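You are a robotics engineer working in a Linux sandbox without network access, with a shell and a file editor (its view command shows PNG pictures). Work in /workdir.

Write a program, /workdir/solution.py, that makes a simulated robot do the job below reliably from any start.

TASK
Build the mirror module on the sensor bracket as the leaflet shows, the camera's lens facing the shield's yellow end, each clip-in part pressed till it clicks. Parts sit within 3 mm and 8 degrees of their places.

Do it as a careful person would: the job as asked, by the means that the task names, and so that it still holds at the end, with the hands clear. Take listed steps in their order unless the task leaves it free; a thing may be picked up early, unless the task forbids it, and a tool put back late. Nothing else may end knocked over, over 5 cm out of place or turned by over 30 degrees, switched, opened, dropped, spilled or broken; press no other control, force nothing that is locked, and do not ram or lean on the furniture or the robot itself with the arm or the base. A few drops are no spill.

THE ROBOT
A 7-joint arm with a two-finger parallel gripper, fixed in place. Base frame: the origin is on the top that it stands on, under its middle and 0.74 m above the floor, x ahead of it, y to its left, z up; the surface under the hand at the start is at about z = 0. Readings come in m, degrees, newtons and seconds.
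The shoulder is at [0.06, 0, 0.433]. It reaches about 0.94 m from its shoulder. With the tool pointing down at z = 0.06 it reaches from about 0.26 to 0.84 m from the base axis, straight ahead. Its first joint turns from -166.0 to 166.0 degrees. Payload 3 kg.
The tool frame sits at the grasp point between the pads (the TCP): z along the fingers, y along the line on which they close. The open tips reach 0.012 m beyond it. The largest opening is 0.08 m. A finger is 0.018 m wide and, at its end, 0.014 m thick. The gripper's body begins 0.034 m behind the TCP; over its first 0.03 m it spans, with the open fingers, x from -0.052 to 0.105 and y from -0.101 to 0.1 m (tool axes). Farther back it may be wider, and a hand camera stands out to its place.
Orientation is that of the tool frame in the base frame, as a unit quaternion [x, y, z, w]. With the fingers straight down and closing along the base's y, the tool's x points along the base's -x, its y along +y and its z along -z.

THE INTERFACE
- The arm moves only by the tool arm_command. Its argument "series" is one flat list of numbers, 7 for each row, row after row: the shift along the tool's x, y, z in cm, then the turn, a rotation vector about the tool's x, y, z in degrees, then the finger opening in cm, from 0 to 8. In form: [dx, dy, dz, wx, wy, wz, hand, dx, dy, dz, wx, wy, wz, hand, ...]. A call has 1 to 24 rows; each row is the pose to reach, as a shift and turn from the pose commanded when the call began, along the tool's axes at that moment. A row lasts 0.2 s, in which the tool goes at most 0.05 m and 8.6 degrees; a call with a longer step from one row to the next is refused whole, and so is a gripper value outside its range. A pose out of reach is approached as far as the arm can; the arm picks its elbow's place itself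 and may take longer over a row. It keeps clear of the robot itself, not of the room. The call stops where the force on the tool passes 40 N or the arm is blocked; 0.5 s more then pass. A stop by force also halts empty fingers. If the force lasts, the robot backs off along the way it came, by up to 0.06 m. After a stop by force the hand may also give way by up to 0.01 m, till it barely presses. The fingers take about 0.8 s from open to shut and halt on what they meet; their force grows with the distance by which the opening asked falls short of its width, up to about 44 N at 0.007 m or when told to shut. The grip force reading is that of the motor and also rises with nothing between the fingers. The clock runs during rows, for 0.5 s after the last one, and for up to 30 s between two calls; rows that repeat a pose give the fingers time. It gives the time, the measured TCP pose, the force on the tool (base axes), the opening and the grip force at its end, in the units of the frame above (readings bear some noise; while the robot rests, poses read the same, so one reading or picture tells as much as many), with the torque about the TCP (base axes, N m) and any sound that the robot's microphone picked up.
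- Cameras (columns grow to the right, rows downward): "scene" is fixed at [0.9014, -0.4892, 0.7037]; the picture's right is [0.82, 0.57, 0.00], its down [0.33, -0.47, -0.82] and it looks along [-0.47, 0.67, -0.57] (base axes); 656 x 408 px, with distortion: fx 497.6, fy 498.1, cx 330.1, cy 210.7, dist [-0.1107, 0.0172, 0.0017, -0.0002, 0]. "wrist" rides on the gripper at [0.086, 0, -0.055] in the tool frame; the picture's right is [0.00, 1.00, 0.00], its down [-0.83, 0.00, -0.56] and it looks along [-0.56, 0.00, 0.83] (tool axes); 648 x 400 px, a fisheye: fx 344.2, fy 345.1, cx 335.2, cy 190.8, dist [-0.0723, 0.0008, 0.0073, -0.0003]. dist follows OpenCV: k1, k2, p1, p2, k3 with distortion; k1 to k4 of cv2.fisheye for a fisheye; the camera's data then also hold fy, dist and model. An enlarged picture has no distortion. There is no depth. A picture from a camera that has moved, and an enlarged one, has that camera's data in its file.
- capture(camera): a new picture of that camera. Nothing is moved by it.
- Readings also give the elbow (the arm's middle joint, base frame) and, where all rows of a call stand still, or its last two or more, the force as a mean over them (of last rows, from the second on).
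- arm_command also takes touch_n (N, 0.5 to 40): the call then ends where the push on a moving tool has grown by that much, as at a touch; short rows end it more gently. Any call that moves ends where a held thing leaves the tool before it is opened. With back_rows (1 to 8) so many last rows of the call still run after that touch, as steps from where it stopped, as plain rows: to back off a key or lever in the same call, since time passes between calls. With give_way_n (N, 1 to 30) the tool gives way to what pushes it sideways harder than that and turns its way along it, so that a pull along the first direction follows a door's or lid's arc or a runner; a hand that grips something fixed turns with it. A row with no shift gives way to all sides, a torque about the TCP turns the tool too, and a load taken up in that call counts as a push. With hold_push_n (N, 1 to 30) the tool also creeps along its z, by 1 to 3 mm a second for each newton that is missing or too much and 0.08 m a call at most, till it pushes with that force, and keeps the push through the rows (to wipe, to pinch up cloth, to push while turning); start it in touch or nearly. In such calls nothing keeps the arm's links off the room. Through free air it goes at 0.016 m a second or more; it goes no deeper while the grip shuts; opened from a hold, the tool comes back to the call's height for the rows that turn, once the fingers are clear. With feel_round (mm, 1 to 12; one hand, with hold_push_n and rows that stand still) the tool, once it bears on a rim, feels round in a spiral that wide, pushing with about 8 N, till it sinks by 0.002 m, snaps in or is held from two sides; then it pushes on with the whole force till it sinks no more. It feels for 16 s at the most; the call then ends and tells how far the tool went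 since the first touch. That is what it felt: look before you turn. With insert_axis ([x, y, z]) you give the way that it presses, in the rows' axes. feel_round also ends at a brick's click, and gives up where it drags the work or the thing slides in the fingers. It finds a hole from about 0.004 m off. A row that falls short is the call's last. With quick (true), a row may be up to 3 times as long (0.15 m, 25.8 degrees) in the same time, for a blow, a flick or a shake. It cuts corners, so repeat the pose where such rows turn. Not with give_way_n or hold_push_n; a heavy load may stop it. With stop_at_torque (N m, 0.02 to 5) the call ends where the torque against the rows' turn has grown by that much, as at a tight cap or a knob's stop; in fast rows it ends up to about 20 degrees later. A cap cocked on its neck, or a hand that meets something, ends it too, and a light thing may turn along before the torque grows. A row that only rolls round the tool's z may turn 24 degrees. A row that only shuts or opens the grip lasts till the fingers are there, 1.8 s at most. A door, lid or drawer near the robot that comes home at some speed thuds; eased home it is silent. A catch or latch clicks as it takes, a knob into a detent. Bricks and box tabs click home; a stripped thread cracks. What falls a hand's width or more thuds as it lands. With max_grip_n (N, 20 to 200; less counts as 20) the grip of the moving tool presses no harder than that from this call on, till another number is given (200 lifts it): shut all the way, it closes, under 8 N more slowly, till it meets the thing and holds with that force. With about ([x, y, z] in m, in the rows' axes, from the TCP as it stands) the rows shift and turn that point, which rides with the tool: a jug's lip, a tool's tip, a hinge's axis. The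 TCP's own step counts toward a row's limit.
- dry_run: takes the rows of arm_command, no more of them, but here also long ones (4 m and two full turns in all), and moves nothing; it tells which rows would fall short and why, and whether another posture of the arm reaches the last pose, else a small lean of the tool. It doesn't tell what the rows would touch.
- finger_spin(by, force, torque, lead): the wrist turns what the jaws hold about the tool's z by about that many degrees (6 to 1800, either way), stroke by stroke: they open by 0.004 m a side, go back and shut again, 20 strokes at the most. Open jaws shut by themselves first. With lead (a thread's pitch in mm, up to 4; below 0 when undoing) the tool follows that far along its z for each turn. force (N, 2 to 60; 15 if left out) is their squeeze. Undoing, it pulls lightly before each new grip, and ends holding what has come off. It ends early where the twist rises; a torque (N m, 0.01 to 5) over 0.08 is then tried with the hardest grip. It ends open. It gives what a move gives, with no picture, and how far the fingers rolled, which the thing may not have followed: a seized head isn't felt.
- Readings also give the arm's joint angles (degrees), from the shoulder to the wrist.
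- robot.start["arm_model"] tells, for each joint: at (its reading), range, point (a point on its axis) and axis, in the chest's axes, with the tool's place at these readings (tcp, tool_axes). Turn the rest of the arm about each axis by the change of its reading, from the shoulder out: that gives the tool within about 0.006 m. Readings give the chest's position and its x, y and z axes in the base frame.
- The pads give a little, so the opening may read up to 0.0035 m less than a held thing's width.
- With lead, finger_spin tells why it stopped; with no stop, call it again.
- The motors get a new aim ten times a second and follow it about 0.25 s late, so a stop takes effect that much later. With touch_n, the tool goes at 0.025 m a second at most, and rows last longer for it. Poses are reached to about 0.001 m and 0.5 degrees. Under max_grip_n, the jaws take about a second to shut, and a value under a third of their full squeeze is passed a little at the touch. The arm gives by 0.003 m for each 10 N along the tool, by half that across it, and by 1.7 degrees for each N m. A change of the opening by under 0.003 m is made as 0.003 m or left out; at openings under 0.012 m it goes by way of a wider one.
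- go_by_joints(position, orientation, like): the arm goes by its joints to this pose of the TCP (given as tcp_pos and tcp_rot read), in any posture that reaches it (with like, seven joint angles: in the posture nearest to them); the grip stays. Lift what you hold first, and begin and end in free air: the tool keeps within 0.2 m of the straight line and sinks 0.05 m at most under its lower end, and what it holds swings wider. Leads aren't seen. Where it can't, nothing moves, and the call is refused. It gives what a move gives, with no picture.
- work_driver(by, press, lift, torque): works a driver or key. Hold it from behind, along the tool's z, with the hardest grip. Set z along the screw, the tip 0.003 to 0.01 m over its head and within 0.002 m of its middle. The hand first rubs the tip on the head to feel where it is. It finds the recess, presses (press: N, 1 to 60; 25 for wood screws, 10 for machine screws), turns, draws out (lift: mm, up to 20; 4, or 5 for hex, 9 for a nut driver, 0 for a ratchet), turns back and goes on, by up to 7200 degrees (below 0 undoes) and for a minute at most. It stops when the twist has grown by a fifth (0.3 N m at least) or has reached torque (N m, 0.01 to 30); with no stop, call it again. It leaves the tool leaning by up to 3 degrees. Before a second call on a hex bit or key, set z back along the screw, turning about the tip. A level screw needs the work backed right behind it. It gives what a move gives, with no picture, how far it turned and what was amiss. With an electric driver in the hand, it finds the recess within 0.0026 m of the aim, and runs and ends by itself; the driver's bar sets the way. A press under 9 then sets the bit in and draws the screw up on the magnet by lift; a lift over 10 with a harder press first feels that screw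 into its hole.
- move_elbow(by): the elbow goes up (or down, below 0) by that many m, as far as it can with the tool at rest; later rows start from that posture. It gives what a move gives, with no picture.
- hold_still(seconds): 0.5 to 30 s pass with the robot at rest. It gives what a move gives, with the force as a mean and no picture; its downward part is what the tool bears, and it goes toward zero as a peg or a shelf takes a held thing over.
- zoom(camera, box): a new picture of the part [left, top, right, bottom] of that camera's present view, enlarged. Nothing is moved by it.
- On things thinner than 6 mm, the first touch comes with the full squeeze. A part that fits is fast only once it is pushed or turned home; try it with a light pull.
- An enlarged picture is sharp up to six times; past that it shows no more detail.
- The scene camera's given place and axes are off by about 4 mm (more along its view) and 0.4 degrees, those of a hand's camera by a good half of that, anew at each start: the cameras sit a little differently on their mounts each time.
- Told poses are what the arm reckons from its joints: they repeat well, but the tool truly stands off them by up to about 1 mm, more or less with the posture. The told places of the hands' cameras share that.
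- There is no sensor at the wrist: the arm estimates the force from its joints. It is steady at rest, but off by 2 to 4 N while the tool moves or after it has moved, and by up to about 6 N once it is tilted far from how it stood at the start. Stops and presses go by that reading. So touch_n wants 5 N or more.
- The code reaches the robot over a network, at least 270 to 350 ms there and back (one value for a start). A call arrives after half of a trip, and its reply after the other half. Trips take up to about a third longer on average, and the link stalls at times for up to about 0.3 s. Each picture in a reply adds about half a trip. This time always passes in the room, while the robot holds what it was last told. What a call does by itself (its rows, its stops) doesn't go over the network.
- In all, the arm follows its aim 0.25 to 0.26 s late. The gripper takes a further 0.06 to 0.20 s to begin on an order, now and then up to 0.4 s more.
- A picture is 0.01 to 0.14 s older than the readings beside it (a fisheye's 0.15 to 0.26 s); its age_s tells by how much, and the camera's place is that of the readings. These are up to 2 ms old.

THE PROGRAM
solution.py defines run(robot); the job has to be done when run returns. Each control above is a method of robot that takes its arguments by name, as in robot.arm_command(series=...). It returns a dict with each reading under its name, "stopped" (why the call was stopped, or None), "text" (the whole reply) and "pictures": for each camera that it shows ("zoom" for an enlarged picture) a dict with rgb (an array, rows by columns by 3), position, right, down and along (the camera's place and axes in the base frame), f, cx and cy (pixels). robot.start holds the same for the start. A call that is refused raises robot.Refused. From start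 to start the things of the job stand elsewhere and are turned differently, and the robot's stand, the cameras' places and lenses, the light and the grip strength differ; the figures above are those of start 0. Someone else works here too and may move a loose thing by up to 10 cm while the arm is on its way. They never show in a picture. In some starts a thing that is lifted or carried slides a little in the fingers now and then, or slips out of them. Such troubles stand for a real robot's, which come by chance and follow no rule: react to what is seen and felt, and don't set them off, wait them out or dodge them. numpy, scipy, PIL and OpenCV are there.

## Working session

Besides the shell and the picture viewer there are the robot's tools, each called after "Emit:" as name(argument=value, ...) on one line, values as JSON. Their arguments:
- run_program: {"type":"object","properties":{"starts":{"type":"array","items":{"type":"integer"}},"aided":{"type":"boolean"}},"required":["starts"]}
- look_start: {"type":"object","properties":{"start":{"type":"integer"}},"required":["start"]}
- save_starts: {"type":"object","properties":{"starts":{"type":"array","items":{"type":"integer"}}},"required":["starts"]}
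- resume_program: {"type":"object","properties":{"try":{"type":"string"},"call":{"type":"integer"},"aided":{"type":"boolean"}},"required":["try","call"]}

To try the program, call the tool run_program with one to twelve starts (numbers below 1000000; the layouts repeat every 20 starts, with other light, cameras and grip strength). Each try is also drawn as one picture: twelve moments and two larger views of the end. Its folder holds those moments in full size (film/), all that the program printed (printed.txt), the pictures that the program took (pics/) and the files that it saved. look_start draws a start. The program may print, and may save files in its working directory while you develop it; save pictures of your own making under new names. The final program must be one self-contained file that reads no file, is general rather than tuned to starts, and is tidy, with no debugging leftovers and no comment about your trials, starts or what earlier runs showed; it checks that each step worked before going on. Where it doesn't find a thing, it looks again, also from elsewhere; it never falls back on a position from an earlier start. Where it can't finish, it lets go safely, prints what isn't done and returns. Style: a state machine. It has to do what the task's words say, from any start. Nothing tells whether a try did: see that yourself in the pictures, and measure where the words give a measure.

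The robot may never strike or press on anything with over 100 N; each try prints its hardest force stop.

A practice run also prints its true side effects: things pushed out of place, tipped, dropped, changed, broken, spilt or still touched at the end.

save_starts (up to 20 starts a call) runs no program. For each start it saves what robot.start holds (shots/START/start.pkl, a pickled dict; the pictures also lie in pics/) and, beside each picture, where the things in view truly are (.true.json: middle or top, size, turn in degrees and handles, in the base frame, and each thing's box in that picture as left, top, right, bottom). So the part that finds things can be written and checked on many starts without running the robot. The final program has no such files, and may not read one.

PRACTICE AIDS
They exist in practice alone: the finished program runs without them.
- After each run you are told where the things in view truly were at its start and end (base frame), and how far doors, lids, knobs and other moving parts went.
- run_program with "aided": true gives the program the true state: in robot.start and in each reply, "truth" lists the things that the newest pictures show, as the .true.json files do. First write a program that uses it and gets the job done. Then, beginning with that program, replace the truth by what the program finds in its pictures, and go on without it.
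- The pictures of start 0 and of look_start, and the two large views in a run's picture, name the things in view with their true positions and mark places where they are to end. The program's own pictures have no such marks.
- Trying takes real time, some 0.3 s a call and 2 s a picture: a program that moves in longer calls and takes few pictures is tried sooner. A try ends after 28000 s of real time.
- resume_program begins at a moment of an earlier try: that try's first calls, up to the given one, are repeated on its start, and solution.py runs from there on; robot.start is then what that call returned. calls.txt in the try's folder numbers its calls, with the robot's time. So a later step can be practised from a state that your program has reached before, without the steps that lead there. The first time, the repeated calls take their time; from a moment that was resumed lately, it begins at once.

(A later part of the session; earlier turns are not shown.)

```bash
cd /workdir && cat src/10_geom.py src/20_shape.py src/25_models.py src/27_parts.py
```

```text
"""Builds the mirror module on the sensor bracket.

The hand camera finds the bracket and the parts by fitting their drawings to the edges in its
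pictures.  A state machine then fetches each part in the leaflet's order, lines it up over its
seat, presses it home and checks it.  Lengths are in metres, drawings in millimetres, angles in
degrees; a pose is a 4 x 4 matrix.
"""
import itertools
from collections import Counter, namedtuple
from functools import cached_property

import cv2
import numpy as np
from scipy.sparse import csr_matrix
from scipy.sparse.csgraph import dijkstra
from scipy.spatial import ConvexHull
from scipy.spatial.transform import Rotation

MM = 0.001
UP = np.array([0.0, 0.0, 1.0])
DOWN = np.diag([-1.0, 1.0, -1.0, 1.0])          # the tool pointing down, closing along y


# ---------------------------------------------------------------------------------------- poses

def turn(vector):
    """Rotation matrix of a rotation vector in degrees."""
    return cv2.Rodrigues(np.radians(np.asarray(vector, float)))[0]


def turn_of(matrix):
    """Rotation vector, in degrees, of a rotation matrix or a pose."""
    return Rotation.from_matrix(matrix[:3, :3]).as_rotvec(degrees=True)


def pose(position=(0, 0, 0), rotation=None):
    out = np.eye(4)
    out[:3, 3] = position
    if rotation is not None:
        out[:3, :3] = rotation
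    return out


def poses(positions, rotations=np.eye(3)):
    out = np.tile(np.eye(4), (len(positions), 1, 1))
    out[:, :3, 3], out[:, :3, :3] = positions, rotations
    return out


def about_x(angle):
    return pose(rotation=turn([angle, 0, 0]))


def about_y(angle):
    return pose(rotation=turn([0, angle, 0]))


def about_z(angle):
    return pose(rotation=turn([0, 0, angle]))


def nudge(six):
    """Pose of a shift in millimetres and a rotation vector in degrees."""
    return pose(np.asarray(six[:3]) * MM, turn(six[3:6]))


def inverse(a):
    return pose(-a[:3, :3].T @ a[:3, 3], a[:3, :3].T)


def apply(a, points):
    """Points moved by a pose; with many poses, one set of points for each."""
    if a.ndim == 3:
        return np.asarray(points, float) @ a[:, :3, :3].transpose(0, 2, 1) + a[:, None, :3, 3]
    return np.asarray(points, float) @ a[:3, :3].T + a[:3, 3]


def raised(a, height):
    return pose((0, 0, height)) @ a


def yaw_of(a):
    return np.degrees(np.arctan2(a[1, 0], a[0, 0]))


def lean_of(tools):
    """How far the fingers point away from straight down."""
    return np.degrees(np.arccos(np.clip(-tools[..., 2, 2], -1, 1)))


def wrap(angle, period=360):
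    return (angle + period / 2) % period - period / 2


def unit(vectors):
    vectors = np.asarray(vectors, float)
    return vectors / (np.linalg.norm(vectors, axis=-1, keepdims=True) + 1e-12)


def gap(a, b):
    """Distance and angle between two poses."""
    return np.linalg.norm(a[:3, 3] - b[:3, 3]), np.linalg.norm(turn_of(inverse(a) @ b))


# ------------------------------------------------------------------------------------- pictures

class View:
    """A picture with its camera.  `mount` corrects the camera's told place."""

    def __init__(self, picture, mount=None):
        self.rgb = np.ascontiguousarray(picture["rgb"])
        axes = np.array([picture["right"], picture["down"], picture["along"]], float).T
        self.told = pose(picture["position"], Rotation.from_matrix(axes).as_matrix())
        self.focal = np.array([picture["f"], picture.get("fy", picture["f"])], float)
        self.middle = np.array([picture["cx"], picture["cy"]], float)
        self.model = picture.get("model") if picture.get("dist") is not None else None
        self.dist = np.asarray(picture["dist"], float) if self.model else None
        self.camera = self.told if mount is None else self.told @ mount
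        self.hidden = None
        self._slopes = {}

    def _distort(self, xy):
        k = self.dist
        r2 = np.sum(xy * xy, axis=1, keepdims=True)
        if self.model == "fisheye":
            r = np.sqrt(r2) + 1e-12
            t = np.arctan(r)
            return xy * t * (1 + t**2 * (k[0] + t**2 * (k[1] + t**2 * (k[2] + t**2 * k[3])))) / r
        r2 = np.minimum(r2, 1.5)
        x, y = xy[:, :1], xy[:, 1:]
        skew = np.hstack([2 * k[2] * x * y + k[3] * (r2 + 2 * x * x),
                          k[2] * (r2 + 2 * y * y) + 2 * k[3] * x * y])
        return xy * (1 + r2 * (k[0] + r2 * (k[1] + r2 * k[4]))) + skew

    def pixels(self, local):
        """Pixels of points given in the camera's frame."""
        xy = local[:, :2] / np.maximum(local[:, 2:], 1e-4)
        return (self._distort(xy) if self.model else xy) * self.focal + self.middle

    def project(self, points):
        return self.pixels(apply(inverse(self.camera), np.reshape(points, (-1, 3))))

    def rays(self, pixels):
        """Unit directions, in the base frame, along which these pixels look."""
        pixels = np.asarray(pixels, float).reshape(-1, 1, 2)
        matrix = np.array([[self.focal[0], 0, self.middle[0]], [0, self.focal[1], self.middle[1]], [0, 0, 1]])
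        if self.model == "fisheye":
            xy = cv2.fisheye.undistortPoints(pixels, matrix, self.dist[:4])
        else:
            xy = cv2.undistortPoints(pixels, matrix, self.dist)
        return unit(np.c_[xy.reshape(-1, 2), np.ones(len(pixels))]) @ self.camera[:3, :3].T

    def on_level(self, pixels, height):
        """Where these pixels meet a level plane."""
        rays, eye = self.rays(pixels), self.camera[:3, 3]
        return eye + rays * ((height - eye[2]) / np.minimum(rays[:, 2], -1e-3))[:, None]

    def shows(self, pixels, margin=3):
        rows, columns = self.rgb.shape[:2]
        u, v = pixels[:, 0], pixels[:, 1]
        ok = (u >= margin) & (u < columns - 1 - margin) & (v >= margin) & (v < rows - 1 - margin)
        if self.hidden is not None:
            ok[ok] = self.hidden[v[ok].astype(int), u[ok].astype(int)] == 0
        return ok

    def slopes(self, blur):
        """The smoothed picture and its derivatives along the columns and the rows."""
        if blur not in self._slopes:
            smooth = cv2.GaussianBlur(self.rgb.astype(np.float32), (0, 0), blur)
            self._slopes[blur] = (smooth, cv2.Sobel(smooth, cv2.CV_32F, 1, 0, scale=1 / 8),
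                                  cv2.Sobel(smooth, cv2.CV_32F, 0, 1, scale=1 / 8))
        return self._slopes[blur]


def sample(image, pixels):
    """Values of an image at an array (rows, columns, 2) of pixels."""
    return cv2.remap(image, np.ascontiguousarray(pixels, np.float32), None, cv2.INTER_LINEAR,
                     borderMode=cv2.BORDER_REPLICATE)


# ------------------------------------------------------------------------------------- drawings

def oblong(width, length, radius=0.0, at=(0, 0)):
    """Corners of a rectangle, rounded with three facets where a radius is given."""
    angles = np.radians([0, 30, 60, 90] if radius else [45])
    corners = [np.array([sx * (width / 2 - radius), sy * (length / 2 - radius)])
               + radius * np.array([np.cos(a + k * np.pi / 2), np.sin(a + k * np.pi / 2)])
               for k, (sx, sy) in enumerate([(1, 1), (-1, 1), (-1, -1), (1, -1)]) for a in angles]
    return np.array(corners) + at


def circle(radius, at=(0, 0), first=0, last=360, facets=32):
    angles = np.radians(np.linspace(first, last, facets + 1))
    points = radius * np.c_[np.cos(angles), np.sin(angles)] + at
    return points[:-1] if last - first == 360 else points


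def level(outline, z):
    return np.c_[outline, np.broadcast_to(z, len(outline))]


def prism(outline, bottom, top):
    return np.vstack([level(outline, bottom), level(outline, top)])


def block(width, length, bottom, top, radius=0.0, bevel=0.0, at=(0, 0)):
    """A box with rounded upright edges and a bevel round its top."""
    body = prism(oblong(width, length, radius, at), bottom, top - bevel)
    if not bevel:
        return body
    cap = oblong(width - 2 * bevel, length - 2 * bevel, max(radius - bevel, 0.3) if radius else 0, at)
    return np.vstack([body, level(cap, top)])


def closed(points):
    return np.vstack([points, points[:1]])


def lattice(low, high, step):
    """Points, about `step` apart, on the faces of a box given by two corners."""
    counts = np.ceil(np.abs(np.subtract(high, low)) / step).astype(int)
    cells = np.array(list(np.ndindex(*counts + 1)))
    cells = cells[np.any((cells == 0) | (cells == counts), axis=1)]
    return low + np.subtract(high, low) * cells / np.maximum(counts, 1)


def faces_of(corners):
    """Planes (normal, offset) of the convex hull of some points, and its edges with their faces."""
    hull = ConvexHull(corners)
    planes, face = [], []
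    for equation in hull.equations:
        same = [k for k, plane in enumerate(planes) if plane[:3] @ equation[:3] > 0.99995]
        face.append(same[0] if same else len(planes))
        if not same:
            planes.append(equation)
    edges = []
    for k, triangle in enumerate(hull.simplices):
        for corner, other in enumerate(hull.neighbors[k]):
            if other > k and face[other] != face[k]:
                edges.append((*np.delete(triangle, corner), planes[face[k]][:3], planes[face[other]][:3]))
    return np.array(planes), edges


def crosses(planes, points, eye):
    """Which of the lines from the points to the eye pass through the convex body."""
    depth = points @ planes[:, :3].T + planes[:, 3] + 0.12 * MM
    rate = (eye - points) @ planes[:, :3].T
    with np.errstate(divide="ignore", invalid="ignore"):
        at = -depth / rate
    enters = np.where(rate < 0, at, 0).max(axis=1)
    leaves = np.where(rate >= 0, at, 1).min(axis=1)
    return np.maximum(enters, 0) < np.minimum(leaves, 1)


def beyond(points, low, high):
    """Distances of points from a box."""
    out = np.maximum(np.maximum(low - points, points - high), 0)
    return np.sqrt(np.einsum("nj,nj->n", out, out))


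class Shape:
    """Convex solids, with lines marked on their upward faces; knows which edges a camera sees."""

    def __init__(self, solids, marks=(), step=1.2, plain=()):
        self.solids = [np.asarray(s, float) * MM for s in (*solids, *plain)]
        self.corners = np.vstack([*self.solids, *[np.asarray(m, float) * MM for m in marks]])
        self.planes, edges, first = [], [], 0
        for k, solid in enumerate(self.solids):
            planes, own = faces_of(solid)
            self.planes.append(planes)
            if k < len(solids):
                edges += [(a + first, b + first, m, n, m @ n < 0.82) for a, b, m, n in own]
            first += len(solid)
        for mark in marks:
            edges += [(first + k, first + k + 1, UP, UP, True) for k in range(len(mark) - 1)]
            first += len(mark)
        ends, share, normals, sharp = [], [], [], []
        for a, b, m, n, crease in edges:
            count = int(round(np.linalg.norm(self.corners[a] - self.corners[b]) / (step * MM) + 0.1))
            ends += [(a, b)] * count
            share += [(k + 0.5) / count for k in range(count)]
            normals += [(m, n)] * count
            sharp += [crease] * count
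        self.ends, self.share = np.array(ends), np.array(share)[:, None]
        self.normals, self.sharp = np.array(normals), np.array(sharp)
        a, b = self.corners[self.ends[:, 0]], self.corners[self.ends[:, 1]]
        self.points, self.tangents = a + (b - a) * self.share, unit(b - a)
        body = np.vstack(self.solids)
        self.hull = body[ConvexHull(body).vertices]
        self.low, self.high = body.min(axis=0), body.max(axis=0)
        self.middle = (self.low + self.high) / 2
        self.size = np.linalg.norm(self.hull - self.middle, axis=1).max()
        self.bounds = [(solid.min(axis=0), solid.max(axis=0)) for solid in self.solids]

    def grown(self, margin):
        """The hull, enlarged by about this much."""
        return self.middle + (self.hull - self.middle) * (1 + margin / self.size)

    def hides(self, points, eye):
        out = np.zeros(len(points), bool)
        for planes in self.planes:
            out[~out] = crosses(planes, points[~out], eye)
        return out

    def seen_from(self, eye):
        """Indices of the edge points in sight of an eye given in the shape's frame."""
        facing = np.einsum("nkj,nj->nk", self.normals, unit(eye - self.points)) > 0.02
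        index = np.flatnonzero((facing[:, 0] ^ facing[:, 1]) | (facing.all(axis=1) & self.sharp))
        return index[~self.hides(self.points[index], eye)]

    def outline_from(self, eye):
        """Indices of the edge points with nothing of the shape before or behind them."""
        facing = np.einsum("nkj,nj->nk", self.normals, eye - self.points) > 0
        index = np.flatnonzero(facing[:, 0] ^ facing[:, 1])
        return index[~self.hides(2 * self.points[index] - eye, eye)]

    def distance(self, points, radii, limit):
        """How far balls, given in the shape's frame, stay from it; no more than `limit` is told."""
        out = np.full(len(points), limit)
        index = np.flatnonzero(beyond(points, self.low, self.high) - radii < limit)
        for bounds, planes in zip(self.bounds, self.planes) if len(index) else ():
            boxed = beyond(points[index], *bounds)
            close = boxed - radii[index] < out[index]
            near = index[close]
            flat = np.max(points[near] @ planes[:, :3].T + planes[:, 3], axis=1)
            out[near] = np.minimum(out[near], np.where(flat > 0, np.maximum(flat, boxed[close]), flat) - radii[near])
        return out


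def rounded(width, length, height, radius, bevel):
    """A box standing at z = 0 that is bevelled round its top and its foot."""
    foot = level(oblong(width - 2 * bevel, length - 2 * bevel, radius - bevel), 0)
    return np.vstack([block(width, length, bevel, height, radius, bevel), foot])


def puck(radius, height):
    return np.vstack([level(circle(radius - 1), 0), prism(circle(radius), 1, height - 1),
                      level(circle(radius - 1), height)])


def label(outline, z):
    return closed(level(outline, z + 0.15))


def pocket(width, length, height, at):
    """The four walls, with their lead-in, round a seat of the bracket."""
    section = [(3, 0), (3, height), (1.5, height), (0, height - 1.5), (0, 0)]
    rings = np.array([level(oblong(width + 2 * out, length + 2 * out, 0, at), DECK + z) for out, z in section])
    return [np.vstack([rings[:, k], rings[:, (k + 1) % 4]]) for k in range(4)]


DECK = 22.0                 # height of the bracket's upper face
CAMERA_AT, SHIELD_AT, HUMIDITY_AT, LENS_AT, BUTTON_AT = (-43, -2), (-43, 55), (43, -8), (43, 48), (0, -72)


def draw_bracket():
    solids = [block(219.6, 223.6, 0, 9.4), block(159.9, 191.9, DECK - 3.2, DECK - 0.1, 14),
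              block(24, 16, DECK, DECK + 11, 2.5, 1.8, BUTTON_AT),
              *pocket(36.6, 42.6, 7, CAMERA_AT), *pocket(36.6, 32.6, 5, SHIELD_AT),
              *pocket(28.6, 18.6, 6, HUMIDITY_AT)]
    solids += [block(49, 4, DECK, DECK + 7, 1.8, 1.5, (x, y)) for x in (-43, 43) for y in (-34.6, 84.6)]
    solids += [block(26.2, 22.2, DECK, DECK + 5, at=(x, -67.5)) for x in (-85.1, 85.1)]
    plain = [block(9, 9, DECK, DECK + 10, at=(x, -67.5)) for x in (-88, 88)]
    marks = [closed(level(circle(12, LENS_AT), DECK))]
    for side in (0, 180):
        marks += [level(circle(r, LENS_AT, side - 48, side + 48, 8), DECK + 18) for r in (21.8, 23.5)]
        for first in (side - 48, side - 16, side + 16):
            outer, ledge, rim = (circle(r, LENS_AT, first, first + 32, 2) for r in (23.4, 16.4, 20.4))
            plain.append(np.vstack([prism(outer, DECK, DECK + 17.9), prism(ledge, DECK, DECK + 10),
                                    level(rim, DECK + 16)]))
    return Shape(solids, marks, 2.0, plain)


def draw_camera():
    barrel = [[x, y, z + 15] for y in (21, 29) for x, z in circle(6.4, facets=20)]
    fins = [block(1.6, 25, 22, 23.9, at=(x, -4.3)) for x in range(-12, 13, 6)]
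    return Shape([rounded(36, 42, 22.1, 2.1, 1), barrel, *fins], [label(oblong(24, 8.1, 0, (0, 15)), 22.1)])


def draw_shield():
    def wedge(outline, top=None):
        slope = 16 + outline[:, 1] * 10 / 32
        return np.vstack([level(outline, slope), level(outline, 0 if top is None else top)])
    ribs = [wedge(oblong(32, 0.9, 0, (0, y)), 16.7 + y * 10 / 32) for y in range(-4, 13, 4)]
    return Shape([wedge(oblong(36.05, 32.05)), wedge(oblong(30, 7, 0, (0, -12.5)), 13.25), *ribs])


def draw_stem():
    return Shape([block(33.6, 25.6, 0, 11.1), block(33.6, 25.6, 11.1, 18, 2, 3), block(18, 16, 18, 48, 4.8),
                  block(26, 21.2, 48, 52, 3.6), block(16, 12, 52, 61, 2, 1.8)])


BRACKET = draw_bracket()
CAMERA = draw_camera()
SHIELD = draw_shield()
STEM = draw_stem()
HUMIDITY = Shape([rounded(28, 18, 17, 2, 1)], [label(oblong(2.1, 10.1, 0, (x, 0)), 17) for x in range(-8, 9, 4)], 0.8)
LENS = Shape([puck(16, 12)], step=0.8)
LIGHT = Shape([puck(20, 16)], [label(circle(14), 16)], 1.0)
COVER = Shape([block(56, 130, 0, 36, 4.2, 3)],
              [label(oblong(32.1, 2.5, 0, (0, y)), 36) for y in range(-30, 31, 10)], 1.6)
HEAD = Shape([np.vstack([block(210, 56, 7, 26, 20, 1.7), level(oblong(196, 42, 13), 0)])],
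             [label(oblong(202, 48, 16), 26)], 2.0)

LEAFLET = Shape([np.array([[x, y, z] for x in (-211, 211) for y, z in ((-97, 0), (40, 266), (97, 0))])], step=10)


# ------------------------------------------------------------------------------------ the parts

PAD = 3 * MM                # the middle of the pads lies this far beyond the TCP
X, Y = about_z(-90), np.eye(4)          # frames whose y is the line along which the jaws close


def upright(height):
    """The same for closing on a part's foot and top."""
    return pose((0, 0, height / 2 * MM)) @ about_x(90)


class Grips(namedtuple("Grips", "tools widths spans costs")):
    """Poses of the tool in a part's frame, each with the part's width between the pads, the width
    that the fingers have to pass, and a cost."""

    @classmethod
    def listed(cls, rows):
        return cls(*map(np.array, zip(*rows)))

    @classmethod
    def of(cls, shape, pinches):
        """`pinches` are (frame, width, {place along the face: cost}, {height: cost})."""
        found = []
        for frame, width, places, heights in pinches:
            span = max(width * MM, np.ptp(apply(inverse(frame), shape.hull)[:, 1]))
            for (along, cost), (height, more) in itertools.product(places.items(), heights.items()):
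                pads = frame @ pose((-along * MM, 0, height * MM))
                for pitch, side in itertools.product(np.arange(0, 360, 6), (0, 180)):
                    tool = pads @ about_y(pitch) @ about_z(side) @ DOWN @ pose((0, 0, -PAD))
                    found.append((tool, width * MM, span, cost + more))
        return cls.listed(found)


class Kind:
    """What the leaflet and the drawings tell of a part.  `turns` is the number of ways round that
    it fits, `depth` how far it sinks into its seat and `lever` how far off its middle it may be
    pressed.  It comes upright or in one of the `lying` ways; to be turned over it may also be put
    in the `tumbled` ways and held by `spare` pinches."""

    def __init__(self, name, shape, tone, turns, depth, pinches, spare, tumbled=(), lying=(), clicks=True, lever=40):
        self.name, self.shape, self.tone, self.clicks = name, shape, tone, clicks
        self.turns = [about_z(360 * k / turns) for k in range(turns)]
        self.round = turns > 4
        self.depth, self.lever = depth * MM, lever * MM
        self.grips = Grips.of(shape, pinches)
        self.pinches = pinches + [(frame, width, off_middle(places), off_middle(heights)) for frame, width, places, heights in spare]
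        self.rests = [self.resting(rotation) for rotation in (np.eye(4), *lying)]
        self.all_rests = self.rests + [self.resting(rotation) for rotation in tumbled]
        self.radius = np.linalg.norm((shape.hull - shape.middle)[:, :2], axis=1).max()

    @cached_property
    def all_grips(self):
        return Grips.of(self.shape, self.pinches)

    def resting(self, rotation):
        """The part turned like this and set down, its middle over the origin."""
        middle = apply(rotation, self.shape.middle)
        return pose((-middle[0], -middle[1], -apply(rotation, self.shape.hull)[:, 2].min())) @ rotation

    def at_rest(self, where):
        """The pose, of those in which the part comes, that is all but the same as this one; or None."""
        for rest, way_round in itertools.product(self.rests, self.turns):
            turned = where @ way_round @ inverse(rest)
            exact = pose(turned[:3, 3] * [1, 1, 0]) @ about_z(yaw_of(turned)) @ rest
            if self.alike(exact, where, 2 * MM, 4):
                return exact
        return None

    def apart(self, a, b):
        """Distance of the part's middle and least angle between two of its poses."""
        distance = np.linalg.norm(apply(a, self.shape.middle) - apply(b, self.shape.middle))
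        if self.round:
            return distance, np.degrees(np.arccos(np.clip(a[:3, 2] @ b[:3, 2], -1, 1)))
        return distance, min(gap(a @ way_round, b)[1] for way_round in self.turns)

    def alike(self, a, b, distance, angle):
        return np.all(np.less(self.apart(a, b), (distance, angle)))


def both_ways(costs):
    return {sign * along: cost for along, cost in costs.items() for sign in (1, -1)}


def off_middle(places):
    """Costs of some places for a spare pinch: the nearer to an edge, the higher."""
    return {place: 1.5 + 2 * abs(place - np.mean(places)) / max(np.ptp(places), 1) for place in places}


ON_SIDE, ON_END, FACE_DOWN = about_y(90), about_x(90), about_x(180)

LANE_CAMERA = Kind(
    "lane camera", CAMERA, "grey", 1, 7,
    [(X, 36, {0: 0, 10: 1.5, -10: 1.5}, {12: 0, 18: 0.1, 21: 0.8}), (pose((0, 4 * MM, 0)), 50, {0: 4}, {15: 0})],
    [(X, 36, (-16, 0, 16), (4, 11, 18)), (upright(23.9), 23.9, (-12, 0, 12), (-6, 4, 14))],
    [ON_END, FACE_DOWN, ON_SIDE, about_y(-90)])
GLARE_SHIELD = Kind(
    "glare shield", SHIELD, "dark", 1, 5,
    [(X, 36, {3: 0, 8: 0.8}, {12: 0, 16: 0.1, 19: 0.9}), (Y, 32, {0: 2}, {11: 0, 15: 0.5})],
    [(X, 36, (-11, -3, 4, 12), (3, 8, 13)), (Y, 32, (-13, 0, 13), (3, 8, 14))],
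    [ON_END, about_x(-90), about_x(165.4), ON_SIDE, about_y(-90)])
HUMIDITY_SENSOR = Kind(
    "humidity sensor", HUMIDITY, "blue", 2, 6,
    [(way, width, {0: cost}, {11: 0, 14: 0.1, 16.7: 0.2, 19.5: 1.2}) for way, width, cost in ((Y, 18, 0), (X, 28, 0.4))],
    [(X, 28, (-6, 0, 6), (2.4, 8.5, 14.6)), (Y, 18, (-8, 0, 8), (2.4, 8.5, 14.6)), (upright(17), 17, (-8, 0, 8), (-5, 0, 5))],
    [ON_END, ON_SIDE, FACE_DOWN])
SENSOR_LENS = Kind(
    "sensor lens", LENS, "orange", 24, 18,
    [(X, 32, {0: 0}, {11.2: 0, 14.6: 0.8})],
    [(X, 32, (-4, 0, 4), (6, 11.2, 14.6)), (upright(12), 12, (0,), (-10, 0, 10))],
    [ON_END], clicks=False)
LIGHT_SENSOR = Kind(
    "light sensor", LIGHT, "dark", 24, 6,
    [(X, 40, {0: 0}, {11.2: 0, 14.6: 0.4, 17.5: 2})],
    [(X, 40, (-4, 0, 4), (1.4, 8, 14.6)), (upright(16), 16, (0,), (-13, 0, 13))],
    [ON_END, FACE_DOWN])
SENSOR_COVER = Kind(
    "sensor cover", COVER, "dark", 2, 7,
    [(X, 56, both_ways({0: 0, 15: 1, 35: 3, 52: 5}), {20: 0.2, 27: 0, 31: 0.5})],
    [(X, 56, (-54, -20, 20, 54), (7, 18)), (upright(36), 36, (-20, 20), (-54, 0, 54))],
    [ON_END, ON_SIDE, FACE_DOWN])
MIRROR_STEM = Kind(
    "mirror stem", STEM, "dark", 2, 11,
    [(X, 18, both_ways({0: 0, 4: 0.5, 9: 2}), {33: 0}), (Y, 16, {0: 0.2}, {33: 0}),
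     (X, 26, {0: 1}, {50: 0}), (Y, 21.2, {0: 1}, {50: 0}),
     (X, 33.6, both_ways({0: 2, 5: 2.5}), {8: 0}), (upright(61), 61, {0: 3}, both_ways({0: 0, 4: 0.5, 7: 1.5}))],
    [(Y, 25.6, (-10, 0, 10), (6,))],
    lying=[about_x(93), about_y(95)])
MIRROR_HEAD = Kind(
    "mirror head", HEAD, "dark", 2, 9,
    [(Y, 56, both_ways({0: 0, 25: 1, 55: 3, 78: 5}), {16: 0, 20: 0.4})],
    [(Y, 56, (-86, -30, 30, 86), (10, 16)), (upright(26), 26, (-88, -30, 30, 88), (-16, 16))],
    [ON_SIDE, ON_END, FACE_DOWN], lever=6)

LEAFLET_STEPS = [(LANE_CAMERA, CAMERA_AT, DECK), (GLARE_SHIELD, SHIELD_AT, DECK),
                 (HUMIDITY_SENSOR, HUMIDITY_AT, DECK), (SENSOR_LENS, LENS_AT, DECK),
                 (LIGHT_SENSOR, LENS_AT, DECK + 12), (SENSOR_COVER, (-43, 25), DECK),
                 (SENSOR_COVER, (43, 25), DECK), (MIRROR_STEM, BUTTON_AT, DECK),
                 (MIRROR_HEAD, BUTTON_AT, DECK + 52)]


class Part:
    """One of the loose things.  `where` is None while its place isn't known; a part counts as
    `fallen` from when it is lost till it is seen to lie on the bench in the way that it came."""

    def __init__(self, kind):
        self.kind, self.where, self.seated, self.fallen = kind, None, False, False
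```

```bash
cd /workdir && cat src/30_fit.py src/40_find.py src/45_bench.py
```

```text
# --------------------------------------------------------------------------------- edge fitting

class Sight:
    """One shape in one view.  `place(values)` gives its pose in the camera's frame; `others` are
    (shape, pose in the base frame) that may stand in front of it."""

    def __init__(self, view, shape, place, others=(), keep=None):
        self.view, self.shape, self.place, self.others, self.keep = view, shape, place, others, keep

    def pixels(self, values, index):
        return self.view.pixels(apply(self.place(values), self.shape.points[index]))

    def in_sight(self, values, most):
        local = self.place(values)
        index = self.shape.seen_from(inverse(local)[:3, 3])
        if self.keep is not None:
            index = index[self.keep[index]]
        index = index[apply(local, self.shape.points[index])[:, 2] > 0.02]
        index = index[self.view.shows(self.pixels(values, index))]
        if len(index) > most:
            index = index[np.linspace(0, len(index) - 1, most).astype(int)]
        for shape, where in self.others:
            back = inverse(where) @ self.view.camera
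            index = index[~shape.hides(apply(back @ local, self.shape.points[index]), back[:3, 3])]
        return index

    def probe(self, values, reach, most=700):
        """Looks across each visible edge, `reach` mm to either side.  Gives the offsets (mm) and
        strengths of the picture's edges there, and how each offset follows the values."""
        index = self.in_sight(values, most)
        if len(index) < 2:
            return np.zeros((0, PEAKS)), np.zeros((0, PEAKS)), np.zeros((0, len(values))), np.zeros(0)
        local = self.place(values)
        points = apply(local, self.shape.points[index])
        at = self.view.pixels(points)
        along = unit(self.view.pixels(points + self.shape.tangents[index] @ local[:3, :3].T * 1e-4) - at)
        across = along[:, ::-1] * [-1, 1]
        scale = self.view.focal[0] * MM / np.median(points[:, 2])
        rates = np.stack([np.sum((self.pixels(values + step, index) - at) * across, axis=1) / 0.01
                          for step in np.eye(len(values)) * 0.01], axis=1) / scale
        offsets, strengths = edges_across(self.view, at, across, reach * scale, 1.5 if scale > 5 else 0.9)
        return offsets / scale, strengths, rates, np.full(len(index), 1 / scale)


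PEAKS = 8


def edges_across(view, at, across, reach, blur):
    """The strongest edges of a picture on short lines: their offsets and strengths (0 to 1)."""
    half = int(reach) + 3
    steps = np.arange(-half, half + 1, dtype=np.float32)
    line = at[:, None] + across[:, None] * steps[None, :, None]
    smooth, du, dv = (sample(image, line) for image in view.slopes(blur))
    nu, nv = across[:, None, :1], across[:, None, 1:]
    slope = np.linalg.norm(du * nu + dv * nv, axis=2)
    askew = np.linalg.norm(dv * nu - du * nv, axis=2)
    contrast = np.maximum(slope - askew - 0.35 / blur**2, 0) * blur / (smooth.mean(axis=2) + 40)
    left, mid, right = slope[:, :-2], slope[:, 1:-1], slope[:, 2:]
    strength = np.where((mid > left) & (mid >= right), contrast[:, 1:-1], 0)
    strength = strength**2 / (strength**2 + 0.022**2)
    offset = steps[1:-1] + np.clip((right - left) / np.maximum(2 * (2 * mid - left - right), 1e-6), -0.5, 0.5)
    pad = ((0, 0), (0, max(0, PEAKS - strength.shape[1])))
    strength, offset = np.pad(strength, pad), np.pad(offset, pad)
    best = np.argpartition(-strength, PEAKS - 1, axis=1)[:, :PEAKS]
    return np.take_along_axis(offset, best, 1), np.take_along_axis(strength, best, 1)


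def probe_all(sights, values, reach, most=700):
    return [np.concatenate(column) for column in zip(*[s.probe(values, reach, most) for s in sights])]


def sweep(sights, values, spans, reach, cells=11):
    """Tries a grid of changes to the values, within `spans`, and gives the best."""
    offsets, strengths, rates, pixel = probe_all(sights, values, reach, 260)
    if len(offsets) < 10:
        return values
    axes = [np.linspace(-span, span, cells) if span else [0.0] for span in spans]
    trials = np.array(list(itertools.product(*axes)))
    width = max(reach / cells * 0.55, np.median(pixel))
    bins = np.linspace(-reach, reach, 81)
    table = np.max(strengths[:, None] * np.exp(-0.5 * ((bins[None, :, None] - offsets[:, None]) / width)**2), axis=2)
    table[:, [0, -1]] = 0
    cell = np.clip(np.rint((trials @ rates.T + reach) / (2 * reach) * 80), 0, 80).astype(int)
    return values + trials[np.argmax(table[np.arange(len(table)), cell].sum(axis=1))]


def settle(sights, values, spread, widths=(0.8, 0.4, 0.2, 0.12), prior=None):
    """Robust least squares on the edges.  `spread` tells how far each value may be from `prior`.
    Gives the values and the share of the drawing's visible edges that the pictures bear out."""
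    values = np.array(values, float)
    prior = np.zeros(len(values)) if prior is None else prior
    stiffness = np.diag(1 / np.asarray(spread, float)**2)
    share = 0.0
    for width in widths:
        offsets, strengths, rates, pixel = probe_all(sights, values, 3 * width + 0.3)
        if len(offsets) < 10:
            return values, 0.0
        sigma = np.maximum(width, 0.6 * pixel)[:, None]
        rows, change = np.arange(len(offsets)), np.zeros(len(values))
        for _ in range(6):
            miss = offsets - (rates @ change)[:, None]
            weights = strengths * np.exp(-0.5 * (miss / sigma)**2)
            best = np.argmax(weights, axis=1)
            weight = weights[rows, best] / (3 * sigma[:, 0])**2
            change = np.linalg.solve((rates.T * weight) @ rates + stiffness,
                                     (rates.T * weight) @ offsets[rows, best] + stiffness @ (prior - values))
        values = values + change
        share = float(np.mean(np.max(strengths * (np.abs(miss) < 2 * sigma), axis=1)))
    return values, share


# ------------------------------------------------------------------------ finding the bracket

def plan_view(view, height, cell, reach=1.0):
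    """A picture laid onto a level plane round the robot: [x, y] cells, and which ones it shows."""
    axis = np.arange(-reach, reach, cell)
    grid = np.stack([*np.meshgrid(axis, axis, indexing="ij"), np.full((len(axis),) * 2, height)], axis=-1)
    local = apply(inverse(view.camera), grid.reshape(-1, 3))
    pixels = view.pixels(local)
    shown = view.shows(pixels) & (local[:, 2] > 0.45 * np.linalg.norm(local, axis=1))
    return sample(view.slopes(0.9)[0], pixels.reshape(len(axis), -1, 2)), shown.reshape(len(axis), -1), axis


def greenness(rgb):
    logs = np.log(rgb + 8.0)
    return logs[..., 1] - (logs[..., 0] + logs[..., 2]) / 2


def bracket_guesses(view, count=3):
    """Likely poses of the bracket, but for half a turn: a green rim round a grey plate."""
    cell = 0.005
    (low, shown, axis), (high, _, _) = plan_view(view, 0.01, cell), plan_view(view, DECK * MM, cell)
    neutral = np.median(greenness(low)[shown]) if shown.any() else 0
    low, high = (np.where(shown, np.clip(greenness(m) - neutral, -0.15, 0.3), 0).astype(np.float32)
                 for m in (low, high))
    x, y = np.meshgrid(*[np.arange(-34, 35) * cell / MM] * 2, indexing="ij")
    scores, yaws = [], np.arange(0, 180, 5)
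    for yaw in yaws:
        c, s = np.cos(np.radians(yaw)), np.sin(np.radians(yaw))
        u, v = np.abs(c * x + s * y), np.abs(c * y - s * x)
        rim = (u < 108) & (v < 110) & ((u > 84) | (v > 100))
        plate, beyond = (u < 74) & (v < 90), (u < 130) & (v < 132) & ((u > 116) | (v > 118))
        inside, green, outside = (cv2.filter2D(m, -1, (k / k.sum()).astype(np.float32))
                                  for m, k in ((high, plate), (low, rim), (low, beyond)))
        scores.append(np.minimum(green - inside, green - outside) + 0.3 * (green - inside))
    best, which = np.max(scores, axis=0), np.argmax(scores, axis=0)
    best[np.hypot(*np.meshgrid(axis, axis)) > 0.85] = 0
    guesses = []
    for _ in range(count):
        i, j = np.unravel_index(np.argmax(best), best.shape)
        if best[i, j] > 0.05:
            guesses.append(pose((axis[i], axis[j], 0)) @ about_z(yaws[which[i, j]]))
        best[max(i - 20, 0):i + 20, max(j - 20, 0):j + 20] = 0
    return guesses


def slid(start, values):
    """A pose slid and turned on the table by (x, y in mm, yaw) about its own origin."""
    return pose(start[:3, 3] + [values[0] * MM, values[1] * MM, 0], turn([0, 0, values[2]]) @ start[:3, :3])


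def fit_on_table(view, shape, start, reach, swing, others=(), finest=0.12):
    """Pose of a thing that rests as `start` has it, within `reach` mm and `swing` degrees of it."""
    back = inverse(view.camera)
    sights = [Sight(view, shape, lambda v: back @ slid(start, v), others)]
    lever = np.linalg.norm(shape.high - shape.low) / 2 / MM
    values = np.zeros(3)
    while reach > 1:
        values = sweep(sights, values, (reach, reach, swing), 1.3 * reach + np.radians(swing) * lever)
        reach, swing = reach / 3, swing / 3
    widths = [w for w in (0.8, 0.4, 0.2, 0.12) if w >= finest]
    values, share = settle(sights, values, (10, 10, 20), widths, prior=values)
    return slid(start, values), share


def fit_freely(view, things, about, spread, others):
    """How some things, (shape, pose), have to shift and turn together about a pose to match a picture."""
    def placer(where):
        return lambda values: back @ nudge(values) @ inverse(about) @ where

    back = inverse(view.camera) @ about
    sights = [Sight(view, shape, placer(where), [*others, *things[:k], *things[k + 1:]])
              for k, (shape, where) in enumerate(things)]
    values, share = settle(sights, np.zeros(6), spread)
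    return about @ nudge(values), share


def fit_held(view, shape, tool, in_hand, hand):
    """Pose, in the tool's frame, of a part that may have slid or swung between the pads."""
    pads = pose((0, 0, PAD))
    back, start = inverse(view.camera) @ tool @ pads, inverse(pads) @ in_hand
    sights = [Sight(view, shape, lambda v: back @ nudge(v) @ start, hand)]
    lever = np.linalg.norm(shape.high - shape.low) / 2 / MM
    spread = (2, 0.4, 2, 0.6, 3, 0.6)
    fits = [settle(sights, np.zeros(6), spread)]
    for swing in (0, -8, 8, -18, 18):
        values = np.array([0, 0, 2, 0, swing, 0.0])
        for scale in (1, 0.3):
            values = sweep(sights, values, scale * np.array([7, 0, 7, 0, 6, 0]), scale * (9 + 0.1 * lever))
        fits.append(settle(sights, values, spread, prior=values))
    values, share = max(fits, key=lambda fit: fit[1] - 0.004 * np.linalg.norm(fit[0][:3]) - 0.006 * abs(fit[0][4]))
    return pads @ nudge(values) @ start, share


def calibrate(views, rough, others):
    """The bracket's pose and the camera's mount, from views of the bracket and its rough pose in each."""
    bracket = rough[0]

    def placer(view, k):
        return lambda v: inverse(view.told @ nudge(v[3:9])) @ slid(bracket, v[:3] + v[9 + 3 * k:12 + 3 * k])

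    sights = [Sight(view, BRACKET, placer(view, k), hand) for k, (view, hand) in enumerate(zip(views, others))]
    own = [[*(where - bracket)[:2, 3] / MM, wrap(yaw_of(where) - yaw_of(bracket))] for where in rough]
    values, share = settle(sights, np.r_[np.zeros(9), np.ravel(own)],
                           [20, 20, 5, 3, 3, 3, 0.4, 0.4, 0.4] + [0.2, 0.2, 0.04] * len(views), (1.2, 0.8, 0.4, 0.2, 0.12))
    return slid(bracket, values[:3]), nudge(values[3:9]), share


# -------------------------------------------------------------------------------- reading the bench

CELL = 2 * MM
BENCH_LOW, BENCH_CELLS = np.array([-0.8, -0.4, 0.0]), (800, 410)          # in the bracket's frame
STREWN = np.zeros(BENCH_CELLS, bool)                                      # where parts may lie
STREWN[60:-60, 22:-30] = True
CARTON_HEIGHT = 0.135


def ramp(values, zero, one):
    return np.clip((values - zero) / (one - zero), 0, 1).astype(np.float32)


def tones_of(rgb, table):
    """How far each pixel shows each tone, judged against the table's colour."""
    logs = np.log(rgb + 6.0) - np.log(table + 6.0)
    light, warm = logs.mean(axis=-1), logs[..., 0] - logs[..., 2]
    green = logs[..., 1] - (logs[..., 0] + logs[..., 2]) / 2
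    blue, orange = ramp(warm, -0.3, -0.6), ramp(warm, 0.45, 0.8)
    dark = ramp(light, -0.5, -0.8) * (1 - blue)
    plain = ramp(np.abs(warm), 0.35, 0.2)
    grey = np.maximum(ramp(green, -0.015, -0.04), ramp(np.abs(light + 0.05), 0.25, 0.4)) * plain
    paper = ramp(logs[..., 0] - logs[..., 1], 0.025, 0.06) * ramp(warm, 0.4, 0.3) * ramp(light, -0.6, -0.4)
    bare = ramp(np.abs(warm), 0.16, 0.1) * ramp(np.abs(green), 0.06, 0.04) * ramp(light, -0.55, -0.4) * (1 - grey)
    return {"dark": dark, "blue": blue, "orange": orange, "grey": grey, "paper": paper, "bare": bare,
            "card": ramp(warm, 0.45, 0.6) * ramp(light, -1.2, -0.9)}


def bench_points(bracket, every=1):
    i, j = np.meshgrid(*[np.arange(every // 2, count, every) for count in BENCH_CELLS], indexing="ij")
    return apply(bracket, BENCH_LOW + CELL * np.stack([i, j, 0 * i], axis=-1))


class Plan:
    """A picture laid onto the bench top.  `things` are (shape, pose) that hide some of it."""

    def __init__(self, view, bracket, things):
        self.view, self.bracket, self.things = view, bracket, []
        self.eye = apply(inverse(bracket), view.camera[:3, 3])
        local = apply(inverse(view.camera), bench_points(bracket).reshape(-1, 3))
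        pixels = view.pixels(local)
        self.framed = (view.shows(pixels) & (local[:, 2] > 0.55 * np.linalg.norm(local, axis=1))).reshape(BENCH_CELLS)
        self.shown = self.framed.copy()
        for shape, where in things:
            self.hide(shape, where)
        rgb = sample(view.slopes(0.9)[0], pixels.reshape(*BENCH_CELLS, 2))
        colours = rgb[self.shown][::7] if self.shown.sum() > 50 else rgb[0]
        self.table = np.median(colours[colours.min(axis=1) >= 0.7 * np.percentile(colours.min(axis=1), 75)], axis=0)
        self.tones = tones_of(rgb, self.table)

    def hide(self, shape, where):
        self.things.append((shape, where))
        self.shown &= cv2.dilate(self.shadow(shape, where), np.ones((5, 5))) == 0

    def shadow(self, shape, where, corner=(0, 0), size=BENCH_CELLS):
        """The cells of a window on the bench that a thing hides."""
        mask = np.zeros(size, np.uint8)
        for solid in shape.solids:
            points = apply(inverse(self.bracket) @ where, solid) - self.eye
            on_top = self.eye + points * self.eye[2] / np.maximum(-points[:, 2:], 0.01)
            cells = ((on_top - BENCH_LOW)[:, :2] / CELL - corner)[:, ::-1]
            cv2.fillConvexPoly(mask, cv2.convexHull(np.rint(cells * 8).astype(np.int32)), 1, shift=3)
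        return mask

    def cartons(self):
        """The cells that show cardboard in large patches."""
        card = cv2.morphologyEx(((self.tones["card"] > 0.5) & self.shown).astype(np.uint8), cv2.MORPH_OPEN, np.ones((5, 5)))
        out = np.zeros(BENCH_CELLS, np.uint8)
        for contour in cv2.findContours(card, cv2.RETR_EXTERNAL, cv2.CHAIN_APPROX_SIMPLE)[0]:
            if cv2.contourArea(contour) > 0.0035 / CELL**2:
                cv2.drawContours(out, [contour], -1, 1, -1)
        return cv2.morphologyEx(out, cv2.MORPH_CLOSE, np.ones((25, 25))) > 0

    def patches(self):
        """Outlines of whatever lies on the bench and isn't known."""
        odd = (self.tones["bare"] < 0.5) & self.shown & ~self.cartons() & STREWN
        odd = cv2.morphologyEx(odd.astype(np.uint8), cv2.MORPH_CLOSE, np.ones((3, 3)))
        odd = cv2.morphologyEx(odd, cv2.MORPH_OPEN, np.ones((3, 3)))
        outlines = cv2.findContours(odd, cv2.RETR_EXTERNAL, cv2.CHAIN_APPROX_SIMPLE)[0]
        return [line for line in outlines if cv2.contourArea(line) > 0.00018 / CELL**2]

    def points(self, outline):
        cells = outline.reshape(-1, 2)[:, ::-1]
        return apply(self.bracket, BENCH_LOW + CELL * level(cells, 0))

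    def patches_like(self, kind, least):
        """(outline, cells) of the patches that have the part's tone and, by this share, the size of its least side."""
        side = least * np.prod(np.sort(kind.shape.high - kind.shape.low)[:2]) / CELL**2
        for outline in self.patches():
            patch = cv2.drawContours(np.zeros(BENCH_CELLS, np.float32), [outline], -1, 1.0, -1)
            if patch.sum() > side and np.sum(patch * self.tones[kind.tone]) > 0.6 * side:
                yield outline, patch

    def guesses(self, kind):
        """(score, pose), best first, wherever a patch has about the part's outline and tone."""
        found = [guess for outline, patch in self.patches_like(kind, 0.4)
                 for guess in self._matches(kind, patch, cv2.boundingRect(outline))]
        return sorted(found, key=lambda guess: -guess[0])

    def _matches(self, kind, patch, box):
        half = int(0.65 * np.linalg.norm(kind.shape.high - kind.shape.low) / CELL) + 12
        low, size = np.array(box[1::-1]), np.array(box[:1:-1])
        middle = low + size // 2
        window = np.s_[low[0]:low[0] + size[0] + 2 * half, low[1]:low[1] + size[1] + 2 * half]
        filled = np.pad(np.where(self.shown, patch, np.float32(0.4)), half, constant_values=0.4)[window]
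        tone = np.pad(self.tones[kind.tone] * self.shown, half)[window]
        seen_at = BENCH_LOW + CELL * np.r_[middle, 0]
        for rest in kind.rests:
            shrink = 1 - apply(rest, kind.shape.middle)[2] / self.eye[2]
            at = (self.eye + (seen_at - self.eye) * shrink) * [1, 1, 0]
            span = 360 / len(kind.turns) if abs(rest[2, 2]) > 0.9 else 360
            for yaw in np.arange(0, span, 6 if kind.radius > 0.05 else 15):
                where = pose(at) @ about_z(yaw) @ rest
                inside = self.shadow(kind.shape, self.bracket @ where, middle - half, (2 * half + 1,) * 2)
                ring = cv2.dilate(inside, np.ones((7, 7))) - inside
                inside, ring = ((mask / max(mask.sum(), 1)).astype(np.float32) for mask in (inside, ring))
                scores = cv2.matchTemplate(filled, inside - ring, cv2.TM_CCORR)
                scores *= ramp(cv2.matchTemplate(tone, inside, cv2.TM_CCORR), 0.05, 0.25)
                best = np.unravel_index(np.argmax(scores), scores.shape)
                if scores[best] > 0.4:
                    yield scores[best], self.bracket @ pose(np.r_[low + best - middle, 0] * CELL * shrink) @ where

    def best_fit(self, kind):
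        """(share of its edges that are borne out, pose) of the likeliest place of a part."""
        tried, best = [], (0.0, None)
        for _, guess in self.guesses(kind):
            if len(tried) < 6 + 3 * len(kind.rests) and not any(kind.alike(guess, other, 0.012, 25) for other in tried):
                tried.append(guess)
                best = max(best, self.fit(kind, guess, 6, 0 if kind.round else 10), key=first)
        return best

    def fit(self, kind, guess, reach, swing):
        where, share = fit_on_table(self.view, kind.shape, guess, reach, swing, self.things, 0.2)
        hidden = self.shadow(kind.shape, where) > 0
        whole = hidden.any() and self.framed[hidden].mean() > 0.6 and self.shown[hidden].mean() > 0.45
        return share * whole, where


def first(pair):
    return pair[0]


class Bench:
    """What the pictures have shown of the bench top, in cells of a centimetre."""

    def __init__(self, bracket):
        self.bracket, self.points = bracket, bench_points(bracket, 5)
        self.table, self.card = np.zeros((2, *self.points.shape[:2]), bool)
        self.to_carton = np.ones(self.table.shape)
        self.forget()

    def forget(self):
        self.looks = np.zeros(self.table.shape)

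    def add(self, plan):
        shown, card = plan.shown[2::5, 2::5], plan.cartons()[2::5, 2::5] & STREWN[2::5, 2::5]
        bare = shown & (plan.tones["bare"][2::5, 2::5] > 0.5)
        steep = np.linalg.norm((self.points - plan.view.camera[:3, 3])[..., :2], axis=-1) < 1.3 * plan.eye[2]
        self.table |= bare
        self.card |= card
        self.looks += np.where((bare & steep) | card, 1, 0.3 * shown)
        boxes = cv2.morphologyEx((self.card & ~self.table).astype(np.uint8), cv2.MORPH_CLOSE, np.ones((5, 5)))
        self.to_carton = (cv2.distanceTransform(1 - boxes, cv2.DIST_L2, 5) - 1.5) * 5 * CELL

    def was_bare(self, patch):
        """Whether a good part of this patch has been seen with nothing on it."""
        return np.sum(patch[2::5, 2::5] * self.table) > 0.3 * patch[2::5, 2::5].sum()

    def from_cartons(self, points):
        cells = ((apply(inverse(self.bracket), points) - BENCH_LOW)[:, :2] / (5 * CELL)).astype(int)
        cells = np.clip(cells, 0, np.subtract(self.table.shape, 1))
        return np.maximum(self.to_carton[cells[:, 0], cells[:, 1]], points[:, 2] - CARTON_HEIGHT)

    def bare_spots(self, radius):
        """Points with nothing but bench top, or parts that are known, this far round them."""
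        top = cv2.morphologyEx(self.table.astype(np.uint8), cv2.MORPH_CLOSE, np.ones((9, 9))) & STREWN[2::5, 2::5]
        apart = np.minimum(cv2.distanceTransform(top, cv2.DIST_L2, 5) * 5 * CELL, self.to_carton - 0.06)
        return self.points[::2, ::2][apart[::2, ::2] > radius]

    def unexplained(self, things, shoulder):
        """Cells within reach that no picture has shown bare and that no known thing stands on."""
        open_ = (self.looks < 0.9) & STREWN[2::5, 2::5] & (self.to_carton > 0)
        open_ &= np.linalg.norm((self.points - shoulder)[..., :2], axis=-1) < 0.93
        for shape, where in things:
            for height in (0.01, 0.08):
                points = apply(inverse(where), self.points[open_] + height * UP)
                open_[open_] = shape.distance(points, np.zeros(len(points)), 1.0) > 0.016
        return open_


def fit_leaflet(plans):
    """Where the leaflet stands behind the bracket: paper within its outline and none round it."""
    def rim(out):
        line = lattice((-210 - out, -out, 0), (210 + out, 298 + out, 0), 30)
        edge = (np.abs(line[:, 0]) > 209 + out) | (np.abs(line[:, 1] - 149) > 148 + out)
        return apply(pose((0, -0.0965, 0)) @ about_x(62.8), line[edge] * MM)

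    papers = [tones_of(plan.view.slopes(1.5)[0], plan.table)["paper"] for plan in plans]
    best, spans = np.array([0, 0.3, 0]), np.array([0.27, 0.15, 32])
    for cells, band in ((19, 22), (9, 10), (7, 6)):
        trials = best + spans * np.array(list(itertools.product(np.linspace(-1, 1, cells), repeat=3)))
        turns = Rotation.from_euler("z", trials[:, 2:], degrees=True).as_matrix()
        places = plans[0].bracket @ poses(trials * [1, 1, 0], turns)
        scores = np.zeros(len(trials))
        for plan, paper in zip(plans, papers):
            for points, sign in ((rim(-band), 1), (rim(band), -1)):
                local = apply(inverse(plan.view.camera) @ places, points).reshape(-1, 3)
                pixels = plan.view.pixels(local)
                shown = plan.view.shows(pixels) & (local[:, 2] > 0.5 * np.linalg.norm(local, axis=1))
                values = sample(paper, pixels.reshape(len(trials), -1, 2))
                scores += sign * np.mean((values - 0.4) * shown.reshape(values.shape), axis=1)
        best, spans = trials[np.argmax(scores)], 3 * spans / (cells - 1)
    return places[np.argmax(scores)], scores.max()
```

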